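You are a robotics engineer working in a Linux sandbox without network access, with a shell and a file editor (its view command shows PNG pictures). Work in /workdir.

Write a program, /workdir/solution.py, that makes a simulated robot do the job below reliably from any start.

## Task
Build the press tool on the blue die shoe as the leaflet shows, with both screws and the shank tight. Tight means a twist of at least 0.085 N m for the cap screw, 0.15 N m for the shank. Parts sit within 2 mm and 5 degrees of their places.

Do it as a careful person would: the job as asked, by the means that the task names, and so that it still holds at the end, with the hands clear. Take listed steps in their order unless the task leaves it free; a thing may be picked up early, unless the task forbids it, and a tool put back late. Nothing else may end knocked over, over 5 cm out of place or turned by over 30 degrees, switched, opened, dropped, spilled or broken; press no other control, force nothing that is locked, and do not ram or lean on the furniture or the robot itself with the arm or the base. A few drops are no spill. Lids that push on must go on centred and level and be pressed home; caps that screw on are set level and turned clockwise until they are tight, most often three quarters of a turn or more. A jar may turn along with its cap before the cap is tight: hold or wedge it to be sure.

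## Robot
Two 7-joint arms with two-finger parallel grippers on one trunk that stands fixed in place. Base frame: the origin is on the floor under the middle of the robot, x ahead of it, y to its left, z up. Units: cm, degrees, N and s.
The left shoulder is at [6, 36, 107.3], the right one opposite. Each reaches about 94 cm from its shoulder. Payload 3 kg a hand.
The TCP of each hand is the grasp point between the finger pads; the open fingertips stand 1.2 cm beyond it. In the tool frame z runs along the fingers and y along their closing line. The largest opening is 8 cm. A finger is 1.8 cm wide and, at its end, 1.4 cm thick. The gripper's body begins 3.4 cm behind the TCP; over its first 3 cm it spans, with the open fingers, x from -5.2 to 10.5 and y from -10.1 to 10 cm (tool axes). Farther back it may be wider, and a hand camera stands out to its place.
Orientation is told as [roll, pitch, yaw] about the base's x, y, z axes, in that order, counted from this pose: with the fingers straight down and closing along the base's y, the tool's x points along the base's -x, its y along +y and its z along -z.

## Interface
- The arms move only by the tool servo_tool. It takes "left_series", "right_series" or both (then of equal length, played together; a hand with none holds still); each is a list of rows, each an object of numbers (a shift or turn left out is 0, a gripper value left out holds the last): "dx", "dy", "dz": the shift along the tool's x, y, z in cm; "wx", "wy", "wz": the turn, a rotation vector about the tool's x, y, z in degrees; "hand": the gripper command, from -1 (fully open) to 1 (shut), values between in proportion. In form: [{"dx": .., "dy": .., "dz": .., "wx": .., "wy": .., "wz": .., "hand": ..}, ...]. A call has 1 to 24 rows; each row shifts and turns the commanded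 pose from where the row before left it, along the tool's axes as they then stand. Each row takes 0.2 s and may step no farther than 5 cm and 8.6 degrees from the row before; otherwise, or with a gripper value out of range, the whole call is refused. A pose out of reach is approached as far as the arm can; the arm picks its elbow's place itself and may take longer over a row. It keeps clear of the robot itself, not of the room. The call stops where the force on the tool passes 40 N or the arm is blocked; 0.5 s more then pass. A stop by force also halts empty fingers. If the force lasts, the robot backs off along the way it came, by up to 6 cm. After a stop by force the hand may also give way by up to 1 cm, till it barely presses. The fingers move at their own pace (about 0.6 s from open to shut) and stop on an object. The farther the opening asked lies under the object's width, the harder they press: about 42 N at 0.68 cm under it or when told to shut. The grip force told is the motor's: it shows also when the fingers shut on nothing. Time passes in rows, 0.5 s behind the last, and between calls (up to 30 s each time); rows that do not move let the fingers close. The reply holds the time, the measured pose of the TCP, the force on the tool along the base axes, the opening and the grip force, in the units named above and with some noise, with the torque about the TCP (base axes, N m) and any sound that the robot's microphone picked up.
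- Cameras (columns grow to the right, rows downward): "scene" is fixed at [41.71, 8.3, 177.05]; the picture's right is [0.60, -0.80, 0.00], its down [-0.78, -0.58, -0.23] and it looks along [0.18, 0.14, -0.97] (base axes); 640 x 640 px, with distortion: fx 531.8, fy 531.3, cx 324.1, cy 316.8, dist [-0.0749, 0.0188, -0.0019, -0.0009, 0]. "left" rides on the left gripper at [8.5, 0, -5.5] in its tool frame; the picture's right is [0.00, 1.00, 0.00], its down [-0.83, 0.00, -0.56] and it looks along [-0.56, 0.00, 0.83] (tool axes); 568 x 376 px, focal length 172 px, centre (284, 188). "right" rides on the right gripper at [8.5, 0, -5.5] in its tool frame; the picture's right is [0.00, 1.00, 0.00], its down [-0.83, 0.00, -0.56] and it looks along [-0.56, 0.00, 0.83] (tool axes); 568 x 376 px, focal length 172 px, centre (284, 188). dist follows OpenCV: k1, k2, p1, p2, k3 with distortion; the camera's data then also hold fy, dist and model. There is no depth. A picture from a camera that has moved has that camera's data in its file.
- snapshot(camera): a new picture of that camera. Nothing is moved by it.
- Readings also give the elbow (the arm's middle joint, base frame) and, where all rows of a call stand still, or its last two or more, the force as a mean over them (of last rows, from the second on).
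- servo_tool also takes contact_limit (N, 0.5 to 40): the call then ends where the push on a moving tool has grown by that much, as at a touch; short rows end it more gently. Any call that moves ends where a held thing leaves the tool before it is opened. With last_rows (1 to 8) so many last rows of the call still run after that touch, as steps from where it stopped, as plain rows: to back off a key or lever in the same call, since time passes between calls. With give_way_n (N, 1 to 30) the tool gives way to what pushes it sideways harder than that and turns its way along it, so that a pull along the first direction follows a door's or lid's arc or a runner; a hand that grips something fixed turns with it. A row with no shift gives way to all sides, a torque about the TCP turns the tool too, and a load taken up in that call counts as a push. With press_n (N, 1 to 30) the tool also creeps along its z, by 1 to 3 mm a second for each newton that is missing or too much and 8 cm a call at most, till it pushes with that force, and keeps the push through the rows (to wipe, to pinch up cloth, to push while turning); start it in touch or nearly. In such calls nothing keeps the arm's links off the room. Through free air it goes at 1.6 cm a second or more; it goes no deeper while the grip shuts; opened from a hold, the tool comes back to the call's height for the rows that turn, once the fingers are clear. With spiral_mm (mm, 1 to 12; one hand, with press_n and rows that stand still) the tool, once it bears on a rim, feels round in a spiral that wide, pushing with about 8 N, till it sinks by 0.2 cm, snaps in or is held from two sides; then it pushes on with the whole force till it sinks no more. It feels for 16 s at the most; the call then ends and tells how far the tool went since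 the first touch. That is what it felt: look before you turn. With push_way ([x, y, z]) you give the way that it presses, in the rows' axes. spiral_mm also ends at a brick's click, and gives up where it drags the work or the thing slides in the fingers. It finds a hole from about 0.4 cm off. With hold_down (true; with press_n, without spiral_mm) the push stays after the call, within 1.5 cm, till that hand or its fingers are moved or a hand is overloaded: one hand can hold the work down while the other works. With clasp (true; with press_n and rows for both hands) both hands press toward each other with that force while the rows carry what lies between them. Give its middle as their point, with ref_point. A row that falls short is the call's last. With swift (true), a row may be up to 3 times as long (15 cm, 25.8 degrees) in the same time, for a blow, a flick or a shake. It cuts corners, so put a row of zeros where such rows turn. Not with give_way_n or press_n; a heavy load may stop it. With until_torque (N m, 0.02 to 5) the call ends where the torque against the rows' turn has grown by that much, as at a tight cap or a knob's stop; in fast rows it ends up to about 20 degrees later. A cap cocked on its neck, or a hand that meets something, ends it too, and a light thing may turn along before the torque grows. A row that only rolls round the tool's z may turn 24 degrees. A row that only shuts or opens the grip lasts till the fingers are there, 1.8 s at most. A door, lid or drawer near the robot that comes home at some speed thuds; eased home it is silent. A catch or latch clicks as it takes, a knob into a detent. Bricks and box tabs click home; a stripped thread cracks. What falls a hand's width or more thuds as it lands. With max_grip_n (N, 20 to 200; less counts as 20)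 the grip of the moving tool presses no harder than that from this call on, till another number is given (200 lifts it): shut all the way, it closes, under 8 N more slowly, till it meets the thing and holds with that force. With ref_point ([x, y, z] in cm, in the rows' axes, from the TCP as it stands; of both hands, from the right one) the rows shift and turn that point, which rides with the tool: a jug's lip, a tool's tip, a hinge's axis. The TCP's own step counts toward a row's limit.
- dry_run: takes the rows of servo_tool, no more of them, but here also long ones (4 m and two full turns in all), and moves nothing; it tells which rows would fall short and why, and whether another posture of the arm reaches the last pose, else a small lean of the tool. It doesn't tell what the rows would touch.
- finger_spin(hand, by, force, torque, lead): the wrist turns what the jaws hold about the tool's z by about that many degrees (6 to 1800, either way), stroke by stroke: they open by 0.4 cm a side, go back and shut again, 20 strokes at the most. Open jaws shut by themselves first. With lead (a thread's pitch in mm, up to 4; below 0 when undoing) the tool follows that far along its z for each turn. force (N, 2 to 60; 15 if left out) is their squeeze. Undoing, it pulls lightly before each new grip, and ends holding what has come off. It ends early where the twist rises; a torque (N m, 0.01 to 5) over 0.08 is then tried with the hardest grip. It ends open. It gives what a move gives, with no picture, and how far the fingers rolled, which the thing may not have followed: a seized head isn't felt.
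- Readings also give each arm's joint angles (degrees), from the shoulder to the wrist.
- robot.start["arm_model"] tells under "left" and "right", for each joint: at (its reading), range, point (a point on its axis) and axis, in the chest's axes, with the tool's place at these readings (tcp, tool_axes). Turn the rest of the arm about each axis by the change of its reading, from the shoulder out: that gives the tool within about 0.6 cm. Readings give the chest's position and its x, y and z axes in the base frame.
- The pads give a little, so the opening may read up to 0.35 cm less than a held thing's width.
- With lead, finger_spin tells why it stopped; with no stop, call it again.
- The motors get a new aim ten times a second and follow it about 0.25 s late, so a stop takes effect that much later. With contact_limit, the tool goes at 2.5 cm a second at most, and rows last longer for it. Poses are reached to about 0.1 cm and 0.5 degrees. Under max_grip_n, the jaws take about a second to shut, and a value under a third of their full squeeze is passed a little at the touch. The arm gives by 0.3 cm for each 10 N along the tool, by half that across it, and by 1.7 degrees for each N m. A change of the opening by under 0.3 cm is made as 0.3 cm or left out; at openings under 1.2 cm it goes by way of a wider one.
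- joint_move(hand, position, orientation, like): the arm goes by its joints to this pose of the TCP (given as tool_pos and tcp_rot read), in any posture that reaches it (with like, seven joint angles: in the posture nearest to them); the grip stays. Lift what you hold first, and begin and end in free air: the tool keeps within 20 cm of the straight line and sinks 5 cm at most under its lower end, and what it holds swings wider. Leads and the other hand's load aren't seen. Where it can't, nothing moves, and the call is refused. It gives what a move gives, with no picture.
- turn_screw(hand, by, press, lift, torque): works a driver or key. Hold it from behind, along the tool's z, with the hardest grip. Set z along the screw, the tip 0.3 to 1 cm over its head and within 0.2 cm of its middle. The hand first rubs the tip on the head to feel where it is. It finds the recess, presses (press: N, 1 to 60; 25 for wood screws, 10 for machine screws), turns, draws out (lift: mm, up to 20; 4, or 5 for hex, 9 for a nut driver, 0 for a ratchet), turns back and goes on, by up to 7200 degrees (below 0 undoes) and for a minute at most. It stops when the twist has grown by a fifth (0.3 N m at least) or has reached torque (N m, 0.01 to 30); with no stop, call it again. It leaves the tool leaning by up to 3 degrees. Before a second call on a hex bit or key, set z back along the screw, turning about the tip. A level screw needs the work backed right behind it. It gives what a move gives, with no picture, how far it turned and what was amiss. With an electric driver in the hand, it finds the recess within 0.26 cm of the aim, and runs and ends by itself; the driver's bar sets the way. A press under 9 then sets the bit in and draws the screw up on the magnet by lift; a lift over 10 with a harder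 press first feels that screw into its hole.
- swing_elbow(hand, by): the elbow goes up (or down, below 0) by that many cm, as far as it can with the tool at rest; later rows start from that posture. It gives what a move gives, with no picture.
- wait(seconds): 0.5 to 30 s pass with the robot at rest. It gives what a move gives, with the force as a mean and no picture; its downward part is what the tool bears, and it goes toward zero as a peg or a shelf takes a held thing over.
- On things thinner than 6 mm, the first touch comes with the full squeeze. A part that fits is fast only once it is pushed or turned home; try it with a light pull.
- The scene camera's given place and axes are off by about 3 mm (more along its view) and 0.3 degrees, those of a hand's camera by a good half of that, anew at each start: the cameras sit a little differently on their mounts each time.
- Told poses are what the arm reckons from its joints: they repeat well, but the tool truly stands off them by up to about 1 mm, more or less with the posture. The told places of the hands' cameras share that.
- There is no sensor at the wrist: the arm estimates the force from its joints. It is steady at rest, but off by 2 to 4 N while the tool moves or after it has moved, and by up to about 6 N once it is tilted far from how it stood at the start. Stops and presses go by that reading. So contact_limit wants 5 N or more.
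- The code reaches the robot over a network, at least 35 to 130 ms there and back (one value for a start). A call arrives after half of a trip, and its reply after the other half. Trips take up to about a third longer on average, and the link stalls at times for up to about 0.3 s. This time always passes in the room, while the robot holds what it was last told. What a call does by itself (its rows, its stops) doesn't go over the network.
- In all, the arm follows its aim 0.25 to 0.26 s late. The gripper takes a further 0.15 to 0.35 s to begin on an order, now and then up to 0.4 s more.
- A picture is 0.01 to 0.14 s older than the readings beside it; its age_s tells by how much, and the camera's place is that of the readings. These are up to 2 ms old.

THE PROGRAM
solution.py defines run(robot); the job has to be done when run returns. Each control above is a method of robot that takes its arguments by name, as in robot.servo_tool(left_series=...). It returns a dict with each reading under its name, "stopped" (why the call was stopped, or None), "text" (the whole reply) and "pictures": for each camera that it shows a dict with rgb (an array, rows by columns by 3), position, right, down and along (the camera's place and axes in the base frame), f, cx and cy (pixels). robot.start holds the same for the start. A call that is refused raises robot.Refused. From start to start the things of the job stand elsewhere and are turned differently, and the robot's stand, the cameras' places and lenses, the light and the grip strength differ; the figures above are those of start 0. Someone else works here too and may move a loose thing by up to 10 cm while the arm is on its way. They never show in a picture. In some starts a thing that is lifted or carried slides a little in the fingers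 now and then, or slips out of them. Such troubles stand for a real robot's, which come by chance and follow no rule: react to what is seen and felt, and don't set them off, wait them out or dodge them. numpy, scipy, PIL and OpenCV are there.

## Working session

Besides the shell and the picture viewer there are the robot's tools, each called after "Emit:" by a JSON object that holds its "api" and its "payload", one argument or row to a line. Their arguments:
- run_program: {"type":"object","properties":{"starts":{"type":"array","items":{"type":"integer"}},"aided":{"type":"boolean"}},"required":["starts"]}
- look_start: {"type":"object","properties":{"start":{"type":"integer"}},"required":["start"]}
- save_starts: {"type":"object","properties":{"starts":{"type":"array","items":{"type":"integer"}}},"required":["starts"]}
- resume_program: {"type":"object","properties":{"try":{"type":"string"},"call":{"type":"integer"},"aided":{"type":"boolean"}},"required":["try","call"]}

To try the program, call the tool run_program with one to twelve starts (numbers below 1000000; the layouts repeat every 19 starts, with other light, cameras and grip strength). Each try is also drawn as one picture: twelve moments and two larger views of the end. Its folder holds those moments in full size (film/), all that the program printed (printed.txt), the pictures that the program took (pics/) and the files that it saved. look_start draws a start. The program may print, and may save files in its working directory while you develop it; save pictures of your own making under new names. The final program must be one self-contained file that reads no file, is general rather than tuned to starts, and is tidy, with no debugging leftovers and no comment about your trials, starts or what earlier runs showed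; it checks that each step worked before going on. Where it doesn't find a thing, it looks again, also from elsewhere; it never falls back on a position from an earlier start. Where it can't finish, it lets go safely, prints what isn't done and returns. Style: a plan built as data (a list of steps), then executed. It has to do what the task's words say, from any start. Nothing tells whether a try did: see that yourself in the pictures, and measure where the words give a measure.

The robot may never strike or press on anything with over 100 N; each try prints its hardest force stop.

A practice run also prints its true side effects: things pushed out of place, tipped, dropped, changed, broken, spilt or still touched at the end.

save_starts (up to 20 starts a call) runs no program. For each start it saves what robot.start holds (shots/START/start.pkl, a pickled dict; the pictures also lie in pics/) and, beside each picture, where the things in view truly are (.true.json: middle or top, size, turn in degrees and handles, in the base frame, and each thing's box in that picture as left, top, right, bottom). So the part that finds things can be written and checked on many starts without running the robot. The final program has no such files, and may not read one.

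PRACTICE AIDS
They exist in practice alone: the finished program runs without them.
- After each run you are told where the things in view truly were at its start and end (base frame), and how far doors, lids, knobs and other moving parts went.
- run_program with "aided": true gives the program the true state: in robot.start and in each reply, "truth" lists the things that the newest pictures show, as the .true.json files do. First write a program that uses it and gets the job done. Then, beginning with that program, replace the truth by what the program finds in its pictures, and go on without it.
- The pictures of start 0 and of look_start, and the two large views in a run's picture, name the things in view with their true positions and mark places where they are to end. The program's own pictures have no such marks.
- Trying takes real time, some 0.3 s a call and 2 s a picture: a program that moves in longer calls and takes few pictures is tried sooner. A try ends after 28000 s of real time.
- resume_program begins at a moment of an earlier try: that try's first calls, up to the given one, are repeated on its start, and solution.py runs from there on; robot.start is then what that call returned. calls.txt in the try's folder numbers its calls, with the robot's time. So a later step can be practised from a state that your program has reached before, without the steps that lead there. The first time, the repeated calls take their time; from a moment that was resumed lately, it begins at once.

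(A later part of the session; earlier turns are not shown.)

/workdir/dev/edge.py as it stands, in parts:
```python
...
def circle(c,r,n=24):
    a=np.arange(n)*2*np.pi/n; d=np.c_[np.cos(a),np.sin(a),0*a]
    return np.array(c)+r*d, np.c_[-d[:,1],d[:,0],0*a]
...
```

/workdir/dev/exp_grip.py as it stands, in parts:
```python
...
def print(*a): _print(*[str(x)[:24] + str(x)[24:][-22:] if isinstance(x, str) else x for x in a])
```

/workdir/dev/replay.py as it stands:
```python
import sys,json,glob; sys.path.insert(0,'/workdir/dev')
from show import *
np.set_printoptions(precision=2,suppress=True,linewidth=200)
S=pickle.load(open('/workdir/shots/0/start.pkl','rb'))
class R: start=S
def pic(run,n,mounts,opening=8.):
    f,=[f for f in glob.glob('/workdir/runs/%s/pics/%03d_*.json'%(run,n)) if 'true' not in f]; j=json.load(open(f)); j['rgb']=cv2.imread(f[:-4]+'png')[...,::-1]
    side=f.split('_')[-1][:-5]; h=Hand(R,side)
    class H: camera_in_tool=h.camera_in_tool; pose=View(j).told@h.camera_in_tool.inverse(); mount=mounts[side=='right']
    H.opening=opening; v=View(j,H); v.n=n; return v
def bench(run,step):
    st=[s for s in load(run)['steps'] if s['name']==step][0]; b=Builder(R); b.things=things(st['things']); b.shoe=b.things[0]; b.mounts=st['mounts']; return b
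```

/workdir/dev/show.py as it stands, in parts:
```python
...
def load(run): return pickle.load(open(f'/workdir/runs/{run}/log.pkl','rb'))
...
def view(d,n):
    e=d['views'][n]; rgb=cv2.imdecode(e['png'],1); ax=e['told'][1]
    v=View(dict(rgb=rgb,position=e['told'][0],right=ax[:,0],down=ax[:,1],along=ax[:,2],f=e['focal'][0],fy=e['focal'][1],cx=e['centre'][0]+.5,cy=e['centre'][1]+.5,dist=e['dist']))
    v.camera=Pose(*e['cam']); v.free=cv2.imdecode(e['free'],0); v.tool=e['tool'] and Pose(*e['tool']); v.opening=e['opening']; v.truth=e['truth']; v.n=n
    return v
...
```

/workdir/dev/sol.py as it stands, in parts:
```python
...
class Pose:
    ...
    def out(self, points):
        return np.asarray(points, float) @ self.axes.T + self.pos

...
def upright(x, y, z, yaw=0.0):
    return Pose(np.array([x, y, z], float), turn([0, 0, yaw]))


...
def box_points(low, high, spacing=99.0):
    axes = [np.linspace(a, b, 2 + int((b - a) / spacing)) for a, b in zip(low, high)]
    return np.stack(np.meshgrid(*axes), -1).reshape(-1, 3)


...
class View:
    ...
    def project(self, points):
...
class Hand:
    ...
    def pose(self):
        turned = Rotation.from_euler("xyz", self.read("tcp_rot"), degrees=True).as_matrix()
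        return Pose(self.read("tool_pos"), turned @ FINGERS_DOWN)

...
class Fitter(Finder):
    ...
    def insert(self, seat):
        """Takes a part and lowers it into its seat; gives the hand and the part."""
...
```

View /tmp/a.png

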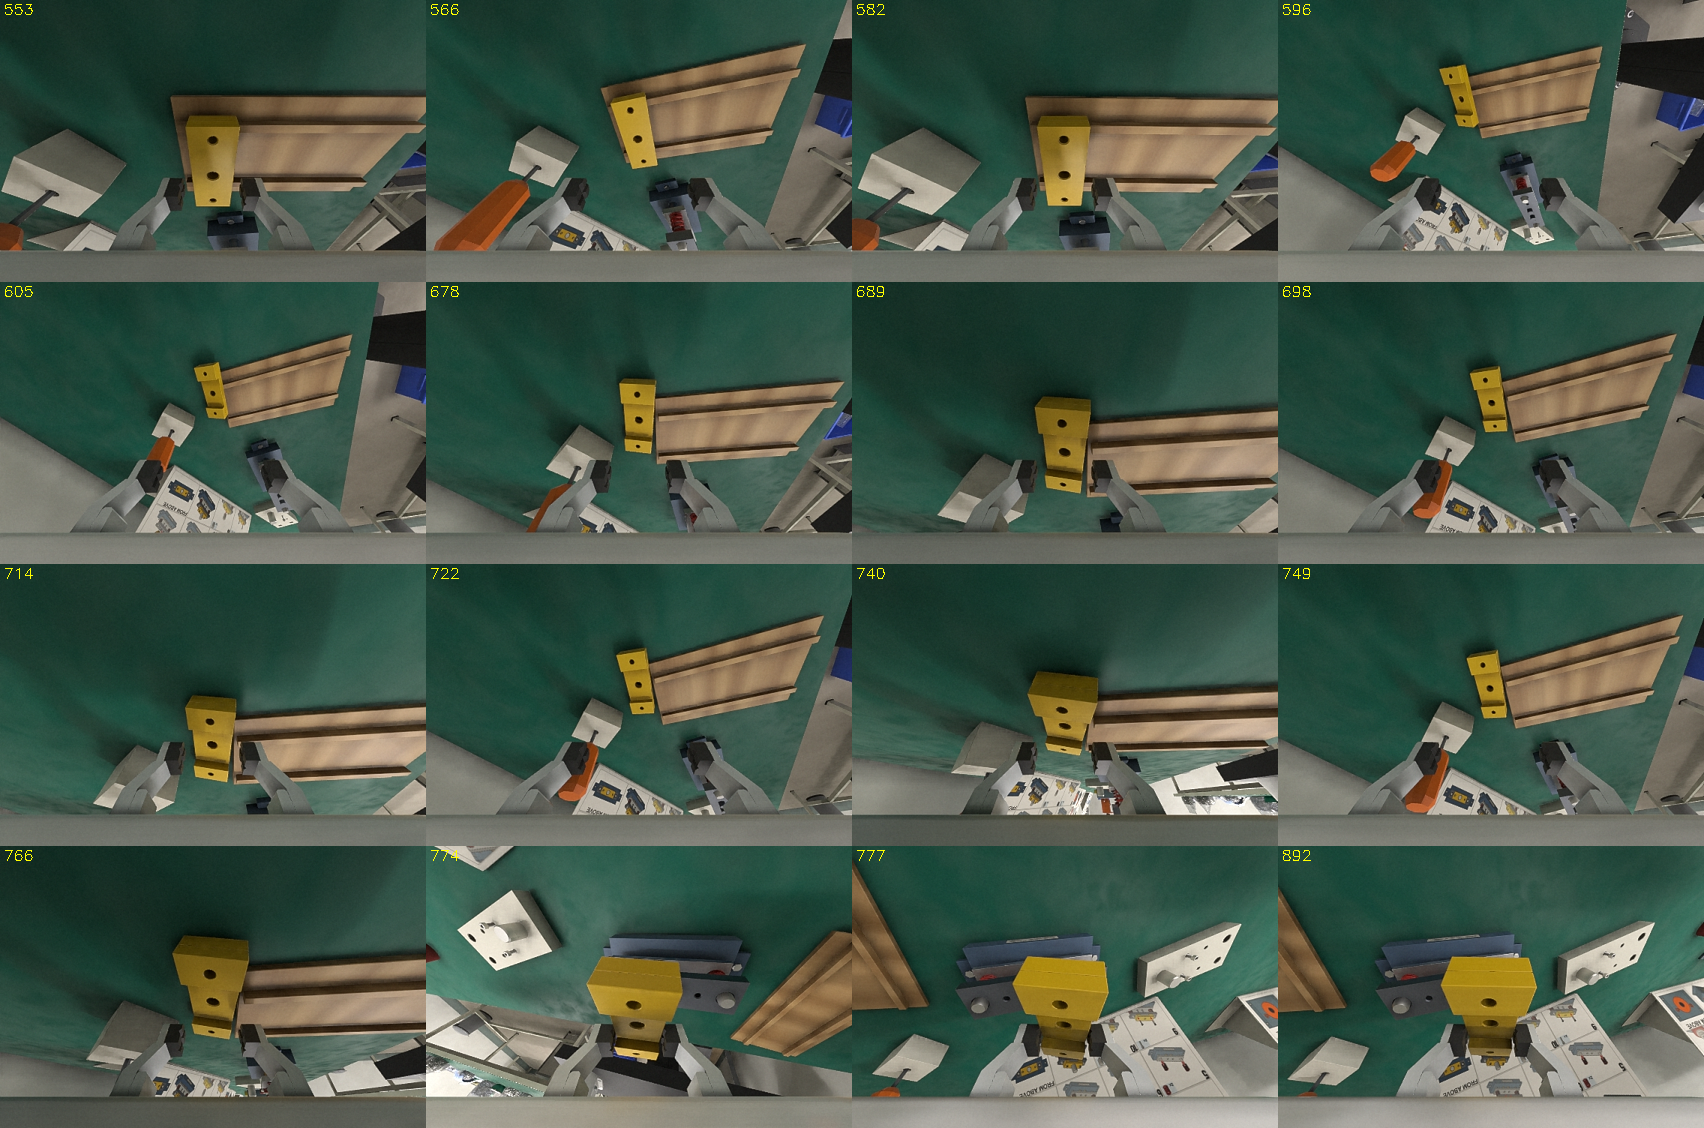

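```bash
cd /workdir && grep -h -o '{[^{}]*wooden rest[^{}]*}' -z shots/*/pics/*true.json | tr -d '\n ' | cut -c1-400; echo; cat dev/inject.py; cat dev/show.py
```

```text
{"name":"woodenrest","centre":[68.4,-27.9,74.7],"size":[12.0,21.0,1.4],"yaw":-93.0,"tilt":0,"foot_top_z":[74.0,75.4],"box":[0,153,115,230]}{"name":"woodenrest","centre":[68.4,-27.9,74.7],"size":[12.0,21.0,1.4],"yaw":-93.0,"tilt":0,"foot_top_z":[74.0,75.4],"box":[221,112,281,199]}{"name":"woodenrest","centre":[68.4,-27.9,74.7],"size":[12.0,21.0,1.4],"yaw":-93.0,"tilt":0,"foot_top_z":[74.0,75.4],"


# ===== practice only: lets go of some parts on the way, to exercise the recovery =====
_CHANCE = {'guide pillar': .15, 'die bush': .1, 'die spring': .15, 'stripper plate': .4, 'punch plate': .4, 'punch': .3, 'clamp bridge': .4, 'cap screw': .2, 'hex driver': .6, 'shank': .6}
class _Butter:
    def __init__(s, r):
        s._r = r; s.start = r.start; s.Refused = r.Refused; s.left = {}
        s.rng = np.random.default_rng(int(abs(r.start['left_tool_pos'][0] * 1000)))
    def __getattr__(s, name): return getattr(s._r, name)
    def servo_tool(s, **k):
        b = _STATE['b']; load = b and b.load; key = load and load.hand.side + '_series'
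        if load and key in k and any(f.name == 'glide' for f in _tb.extract_stack()):
            name = _STEPS[-1]['name'] if load.thing.kind is not DRIVER else 'driver'
            if name not in s.left: s.left[name] = int(s.rng.integers(2, 45)) if s.rng.random() < _CHANCE[load.thing.kind.name] else -1
            n, rows = s.left[name], k[key]; s.left[name] -= len(rows)
            if 0 <= n < len(rows):
                n = min(n, 20); opened = {'hand': 1 - (load.thing.kind.width + 0.5) / 4}
                s._r.servo_tool(**{key: rows[:n] + [{**r, **opened} for r in (rows[n:] + [{'dx': 0}] * 3)[:3]]})
                _STATE['n'] += 1
                o = dict(s._r.servo_tool(**{key: [{'hand': 1}] * 2})); o['stopped'] = 'DROP'; return o
        return s._r.servo_tool(**k)
_run2 = run
def run(robot): _run2(_Butter(robot))
_print = print
def print(*a): _print(*[str(x).replace('put in the ', '').replace('arm did not get there: ', '') for x in a])
# show.py run out cols scale crop(l,t,r,b or -) [raw] n n n ...   : logged views with fits drawn
import sys, pickle, cv2, numpy as np
sys.path.insert(0,'/workdir/dev'); import sol
from sol import *
KINDS={k.name:k for k in vars(sol).values() if isinstance(k,Kind)}
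def load(run): return pickle.load(open(f'/workdir/runs/{run}/log.pkl','rb'))
def things(L): return [Thing(KINDS[e[0]],Pose(e[1],e[2]),*e[3:]) for e in L]
def view(d,n):
    e=d['views'][n]; rgb=cv2.imdecode(e['png'],1); ax=e['told'][1]
    v=View(dict(rgb=rgb,position=e['told'][0],right=ax[:,0],down=ax[:,1],along=ax[:,2],f=e['focal'][0],fy=e['focal'][1],cx=e['centre'][0]+.5,cy=e['centre'][1]+.5,dist=e['dist']))
    v.camera=Pose(*e['cam']); v.free=cv2.imdecode(e['free'],0); v.tool=e['tool'] and Pose(*e['tool']); v.opening=e['opening']; v.truth=e['truth']; v.n=n
    return v
if __name__=='__main__':
    run,out,cols,sc,crop=sys.argv[1:6]; ns=sys.argv[6:]; raw=ns[0]=='raw'; ns=ns[raw:]; cols=int(cols); sc=float(sc)
    D={}; ims=[]
    for n in ns:
        r,n=(n.split(':') if ':' in n else (run,n)); n=int(n); d=D.setdefault(r,None) or load(r); D[r]=d
        v=view(d,n); l,t,rr,b=(0,0,v.rgb.shape[1],v.rgb.shape[0]) if crop=='-' else map(int,crop.split(','))
        im=cv2.resize(v.rgb[t:b,l:rr].astype(np.uint8),None,fx=sc,fy=sc,interpolation=cv2.INTER_CUBIC)
        for f in d['fits']:
            if n==f['n'][-1] and not raw and f['kind'] in KINDS:
                p,_=seen_outline(v,KINDS[f['kind']],Pose(*f['pose']),things(f.get('others',[])))
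                if len(p):
                  for q,s in zip(v.project(p),v.shows(p)):
                    cv2.circle(im,tuple(np.round(((q+.5-[l,t])*sc-.5)*16).astype(int).tolist()),16,(255,0,255) if s else (0,200,255),-1,cv2.LINE_AA,4)
        cv2.putText(im,f'{r[-8:]} {n}',(3,14),0,.5,(255,255,0)); ims.append(im)
    h=max(i.shape[0] for i in ims); w=max(i.shape[1] for i in ims); M=np.zeros((h*((len(ims)+cols-1)//cols),w*cols,3),np.uint8)
    for j,im in enumerate(ims): M[j//cols*h:j//cols*h+im.shape[0],j%cols*w:j%cols*w+im.shape[1]]=im
    cv2.imwrite(out,M[...,::-1])
```

```bash
cd /workdir && cat dev/fake.py
```

```text
# fake.py layouts|all drop_probability [seed] [v] : kinematic stand-in to exercise the control flow and the planner
import os; os.environ['OMP_NUM_THREADS']=os.environ['OPENBLAS_NUM_THREADS']='1'
import sys,glob,pickle,time,traceback; sys.path.insert(0,'/workdir/dev')
import show, sol
from sol import *
from multiprocessing import Pool
np.set_printoptions(precision=1, suppress=True, linewidth=200); cv2.setNumThreads(1)
class Refused(Exception): pass
class Fake:
    Refused=Refused
    def __init__(s,lay,p,seed):
        s.start=pickle.load(open(f'/workdir/shots/{lay}/start.pkl','rb')); s.rng=np.random.default_rng([seed,lay]); s.p=p
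        s.pose={h:Hand(s,h).pose for h in ('left','right')}; s.w={'left':8.,'right':8.}; s.held={'left':None,'right':None}; s.n=0; s.tz=0; s.true={}; s.log=[]; s.near=9
    def reply(s,stopped=None):
        r=dict(stopped=stopped,text='')
        for h,p in s.pose.items():
            r[h+'_tool_pos']=p.pos; r[h+'_tcp_rot']=Rotation.from_matrix(p.axes@FINGERS_DOWN).as_euler('xyz',degrees=True); r[h+'_grip_width']=s.w[h]; r[h+'_ft_torque']=[0,0,s.tz]; r[h+'_contact_force']=[0,0,0]; r[h+'_joint angles']=s.rng.normal(0,20,7)+[25,0,0,0,0,0,0]
        return r
    def servo_tool(s,contact_limit=None,**k):
        (name,rows),=k.items(); h=name[:-7]; s.n+=1; b=s.b; assert 1<=len(rows)<=24
        who=[f.name for f in traceback.extract_stack()]; s.tz=.4*('wind' in who)
        drop=s.rng.integers(len(rows)) if s.held[h] and 'travel' in who and s.rng.random()<s.p/2 else -1
        for i,r in enumerate(rows):
            d=np.array([r[c] for c in ('dx','dy','dz')]); w=np.array([r[c] for c in ('wx','wy','wz')])
            assert np.linalg.norm(d)<=5 and (np.linalg.norm(w)<=8.6 or (abs(w[2])<=24 and not d.any() and not w[:2].any())),r
            s.pose[h]=s.pose[h]@Pose(d,turn(w))
            if 'hand' in r:
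                want=4*(1-r['hand'])
                if want>0: s.held[h]=None; s.w[h]=want
                elif 'push' in who: s.w[h]=0
                elif not s.held[h]:
                    t=min((t for t in b.things if t.kind.grip),key=lambda t:np.linalg.norm(np.vstack([t.pose.out(core(t.kind)),t.middle])-s.pose[h].pos,axis=1).min())
                    if s.w[h]>0: s.held[h]=t; s.w[h]=t.kind.width-.1
            if i==drop:
                t=s.held[h]; s.held[h]=None; s.w[h]=0; s.fall(t,s.pose[h].pos); return s.reply('the held thing left the tool')
        return s.reply()
    def fall(s,t,at):
        k=t.kind; others=[o for o in s.b.things if o is not t]
        for _ in range(999):
            spot=np.r_[at[:2]+s.rng.normal(0,4+_/20,2),TABLE]
            p=resting(k,spot,s.rng.uniform(0,360),0 if k.box or (k.stands and s.rng.random()<.4) else lying_tilt(k)); P=p.out(skin(k))+.05*UP
            if not any(o.contains(P).any() or Thing(k,p).contains(o.pose.out(skin(o.kind))).any() for o in others): break
        s.true[k]=p; s.log.append('  DROP %s at %s tilt %.0f'%(k.name,spot,p.tilt))
    def joint_move(s,hand,position,orientation,like): return s.reply()
    def wait(s,seconds): return s.reply()
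    def dry_run(s,**k): assert all(1<=len(r)<=24 for r in k.values()),k; return dict(text='ok')
    def snapshot(s,camera): return dict(pictures={camera:s.start['pictures'][camera]})
def job(a):
    lay,p,seed=a; R=Fake(lay,p,seed); t0=time.time()
    d=show.load([r for r in sorted(glob.glob('/workdir/runs/0[12][089]_start%d'%lay)) if os.path.exists(r+'/log.pkl')][-1].split('/')[-1])
    vs=[show.view(d,n) for n in sorted(d['views'])[1:6]]
    def overview(b,aside=0): O['overview'](b,aside); return vs[:4],vs[4]
    def init(b,r): O['init'](b,r); R.b=b
    def refine_(views,kind,pose,*a,**k): r=O['refine'](views,kind,pose,*a,**k) if (views[0] in vs or 'v' in sys.argv) else 0; return r if views[0] in vs else (pose,.8)
    def locate_(views,kind,near,spread,others,guesses=()):
        if 'v' in sys.argv: O['locate'](views,kind,near,spread,others,guesses)
        p=R.true[kind]; return [(.9 if np.abs(Thing(kind,p).middle-near)[:2].max()<spread else .3,p)]
    def put(b,place,stance):
        k=b.load.thing.kind; R.log.append('  put %s %s tilt %.0f'%(k.name,place.pos,place.tilt)); R.true[k]=resting(k,np.r_[place.pos[:2],TABLE],0) if 5<place.tilt<30 else place; O['put'](b,place,stance)
    def push(b,t):
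        O['push'](b,t); R.true[t.kind]=t.pose; h,tool=b.stance; R.log.append('  push %s to %s %s lean %.0f'%(t.kind.name,t.middle,h.side,180-tool.tilt))
    Fitter.push=push
    Finder.sight_seated=lambda b,*a,**k:O['seated'](b,*a,**k) and sys._getframe(1).f_code.co_name!='relocate'
    def take(b,g):
        if g.thing.handled or g.cost>8: R.log.append('  take %s %s cost %.1f lean %s'%(g.thing.kind.name,g.hand.side,g.cost,[int(np.degrees(np.arcsin(-t.axes[2,0]))) for t in g.tools]))
        O['take'](b,g)
    Bench.overview=overview; Bench.__init__=init; Hand.calibrate=lambda h,v,shoe:shoe; sol.refine=refine_; sol.locate=locate_; Fitter.put_down=put; Fitter.take=take
    sol.find_slide=lambda v,k,h,d,kn:('v' in sys.argv and O['slide'](v,k,h,d,kn) and O['slide'](v,k,h,d,True),h)[1]; sol.search=lambda v,k,p,*a,**kw:O['search'](v,k,p,*a,**kw) if v[0] in vs else ('v' in sys.argv and O['search'](v,k,p,*a,**kw),p)[1]
    sol.print=lambda *a:R.log.append(' '.join(a)[:110]) if 'left the tool' not in a[0] else 0
    try: sol.run(R)
    except Exception: R.log.append(traceback.format_exc()[-600:])
    ok=R.log[-1].startswith('The press'); L=R.log[:-1] if ok else R.log
    if ok and 'q' in sys.argv: L=[]
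    if not ok and 'q' in sys.argv: L=L[max([i for i,l in enumerate(L) if 'DROP' in l]+[0]):]
    return '\n'.join(['layout %d %s drops %d pushes %d calls %d %.0fs'%(lay,'ok' if ok else 'FAIL',sum('DROP' in l for l in R.log),sum(' push ' in l for l in R.log),R.n,time.time()-t0)]+list(dict.fromkeys(L)))
O=dict(push=Fitter.push,overview=Bench.overview,init=Bench.__init__,refine=refine,seated=Finder.sight_seated,locate=locate,put=Fitter.put_down,take=Fitter.take,slide=find_slide,search=search)
if __name__=='__main__':
    lays=range(19) if sys.argv[1]=='all' else map(int,sys.argv[1].split(',')); seed=int(sys.argv[3]) if sys.argv[3:] else 0
    for r in Pool(2).imap(job,[(l,float(sys.argv[2]),seed) for l in lays]): print(r,flush=True)
```

```bash
cd /workdir && cat > /tmp/t4.py <<'E'
import sys,glob,os; sys.path.insert(0,'/workdir/dev')
from replay import *
for r in sorted(glob.glob('runs/02[0-9]_*')+glob.glob('runs/03[01]_*')):
    if not os.path.exists(r+'/log.pkl'): continue
    try: d=load(r[5:])
    except Exception as e: continue
    o={}
    for n,e in d['views'].items():
        for t in e.get('truth') or []:
            if t['name'] in('clamp bridge','punch plate','stripper plate') and t.get('tilt',0)>30: o.setdefault((t['name'],tuple(t['centre']),t['yaw'],t['tilt']),[]).append(n)
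    for k,v in o.items(): print(r[5:],k,v[0],v[-1],len(v))
E
python3 /tmp/t4.py | cut -c1-150 | head -50
```

```text
027_start49 ('stripper plate', (59.4, -7.7, 74.4), -40.0, 180) 220 254 10
027_start49 ('stripper plate', (67.8, 4.1, 86.2), 7.0, 176) 261 261 1
027_start49 ('stripper plate', (64.1, 3.6, 86.1), -173.0, 176) 264 264 1
027_start49 ('stripper plate', (66.1, 2.0, 78.1), -90.0, 180) 281 308 8
027_start49 ('stripper plate', (66.0, 2.0, 78.1), -90.0, 180) 320 509 47
029_start49 ('stripper plate', (60.3, -6.3, 75.9), -34.0, 61) 219 761 128
029_start54 ('punch plate', (73.5, -0.6, 87.7), -173.0, 40) 385 385 1
029_start54 ('punch plate', (68.5, 0.0, 88.0), -19.0, 36) 388 388 1
031_start49 ('stripper plate', (63.2, -9.3, 75.6), -38.0, 138) 219 234 6
031_start49 ('stripper plate', (56.5, -5.2, 74.4), -34.0, 180) 244 264 7
031_start49 ('stripper plate', (65.6, 1.6, 86.4), -3.0, 180) 271 271 1
031_start49 ('stripper plate', (66.3, 1.6, 86.4), 177.0, 180) 274 274 1
031_start49 ('stripper plate', (66.0, 2.0, 78.1), -90.0, 180) 288 823 119
031_start49 ('stripper plate', (66.0, 2.0, 78.1), -91.0, 180) 846 1009 36
031_start49 ('stripper plate', (66.0, 2.1, 78.1), -90.0, 180) 1022 1709 132
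031_start56 ('clamp bridge', (68.5, -5.9, 88.5), -163.0, 38) 790 790 1
031_start56 ('clamp bridge', (73.4, -5.7, 88.3), -12.0, 40) 793 793 1
031_start57 ('clamp bridge', (52.5, 8.6, 74.9), 147.0, 180) 541 577 12
031_start57 ('clamp bridge', (65.6, 6.6, 86.9), -179.0, 180) 584 584 1
031_start57 ('clamp bridge', (66.4, 6.7, 86.9), 1.0, 180) 587 587 1
031_start57 ('clamp bridge', (70.7, 9.0, 79.0), -37.0, 116) 602 642 12
031_start57 ('clamp bridge', (65.1, 7.7, 90.1), 37.0, 127) 649 649 1
031_start57 ('clamp bridge', (66.9, 7.9, 90.3), 154.0, 120) 652 652 1
031_start57 ('clamp bridge', (65.0, 7.6, 90.0), 36.0, 128) 664 664 1
031_start57 ('clamp bridge', (66.8, 7.8, 90.3), 154.0, 120) 667 667 1
031_start57 ('clamp bridge', (65.0, 7.6, 90.1), 36.0, 128) 679 679 1
031_start57 ('clamp bridge', (66.8, 7.8, 90.3), 153.0, 119) 682 682 1
031_start57 ('clamp bridge', (64.9, 7.8, 90.0), 36.0, 128) 694 694 1
031_start57 ('clamp bridge', (66.9, 8.0, 90.1), 155.0, 120) 697 697 1
031_start57 ('clamp bridge', (77.6, 10.4, 74.9), 125.0, 180) 704 739 12
031_start57 ('clamp bridge', (63.3, 4.0, 86.8), -173.0, 180) 747 747 1
031_start57 ('clamp bridge', (68.6, 4.7, 86.8), 8.0, 180) 750 750 1
031_start57 ('clamp bridge', (68.6, 4.7, 86.7), 8.0, 179) 761 761 1
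031_start57 ('clamp bridge', (63.4, 4.0, 86.7), -173.0, 180) 764 764 1
031_start57 ('clamp bridge', (68.7, 4.6, 86.9), 7.0, 180) 775 775 1
031_start57 ('clamp bridge', (63.4, 4.0, 86.9), -173.0, 180) 778 778 1
031_start57 ('clamp bridge', (68.7, 4.7, 86.8), 7.0, 180) 789 803 2
031_start57 ('clamp bridge', (63.3, 4.0, 86.6), -173.0, 175) 792 792 1
031_start57 ('clamp bridge', (63.3, 4.0, 86.8), -173.0, 179) 806 806 1
031_start57 ('clamp bridge', (59.2, 7.4, 86.8), 6.0, 179) 816 816 1
031_start57 ('clamp bridge', (53.9, 6.9, 86.8), -175.0, 180) 819 819 1
031_start60 ('stripper plate', (67.3, 24.7, 80.5), -129.0, 54) 417 417 1
031_start60 ('stripper plate', (69.6, 26.0, 80.1), 8.0, 49) 420 420 1
```

```bash
cd /workdir && cat > /tmp/t5.py <<'E'
import sys; sys.path.insert(0,'/workdir/dev')
from replay import *
d=load('031_start57')
def box(lo,hi):
    P=box_points(lo,hi); return [(a,b) for i,a in enumerate(P) for b in P[i+1:] if (a!=b).sum()==1]
def draw(v,pose,segs,sc=3):
    pts=v.project(pose.out(np.array(segs).reshape(-1,3))); l,t=np.maximum(pts.min(0)-10,0).astype(int); r,b=(pts.max(0)+10).astype(int)
    sc=min(800/(r-l),450/(b-t))
    im=cv2.resize(v.rgb[t:b,l:r,::-1].astype(np.uint8),None,fx=sc,fy=sc,interpolation=cv2.INTER_CUBIC)
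    for a,b in segs:
        for q in v.project(pose.out(np.linspace(a,b,int(np.linalg.norm(a-b)*1.5)+2))): cv2.circle(im,tuple(np.round((q+.5-[l,t])*sc-.5).astype(int).tolist()),1,(255,0,255),-1)
    o=np.zeros((450,800,3),np.uint8); o[:im.shape[0],:im.shape[1]]=im[:450,:800]; return o
I=[]
T=[t for e in d['views'].values() for t in e.get('truth') or [] if t['name']=='wooden rest'][0]
rest=upright(*T['centre'][:2],74,T['yaw'])
segs=box((-6,-10.5,0),(6,10.5,.4))+box((3.1,-10.5,.4),(4.1,10.5,1.4))+box((-4.1,-10.5,.4),(-3.1,10.5,1.4))
ns=[n for n in d['views'] if 380<n<540 and np.linalg.norm(d['views'][n]['cam'][0][:2]-rest.pos[:2])<16]; print(ns)
for n in (ns[1],ns[-2]): I.append(draw(view(d,n),rest,segs))
br=upright(52.5,8.6,74,147)
segs=box((-4.8,-1.8,0),(4.8,1.8,.9))+box((2.5,-1.8,.9),(4.8,1.8,1.8))+box((-4.8,-1.8,.9),(-2.5,1.8,1.8))
ns=[n for n in d['views'] if 541<n<578]; print(ns)
for n in ns[-2:]: I.append(draw(view(d,n),br,segs))
cv2.imwrite('/tmp/a.png',np.vstack([np.hstack(I[:2]),np.hstack(I[2:])]))
E
python3 /tmp/t5.py
```

```text
[381, 386, 389, 392, 395, 520, 523, 526, 529]
[544, 547, 550, 553, 558, 561, 564, 568, 571, 574, 577]
```

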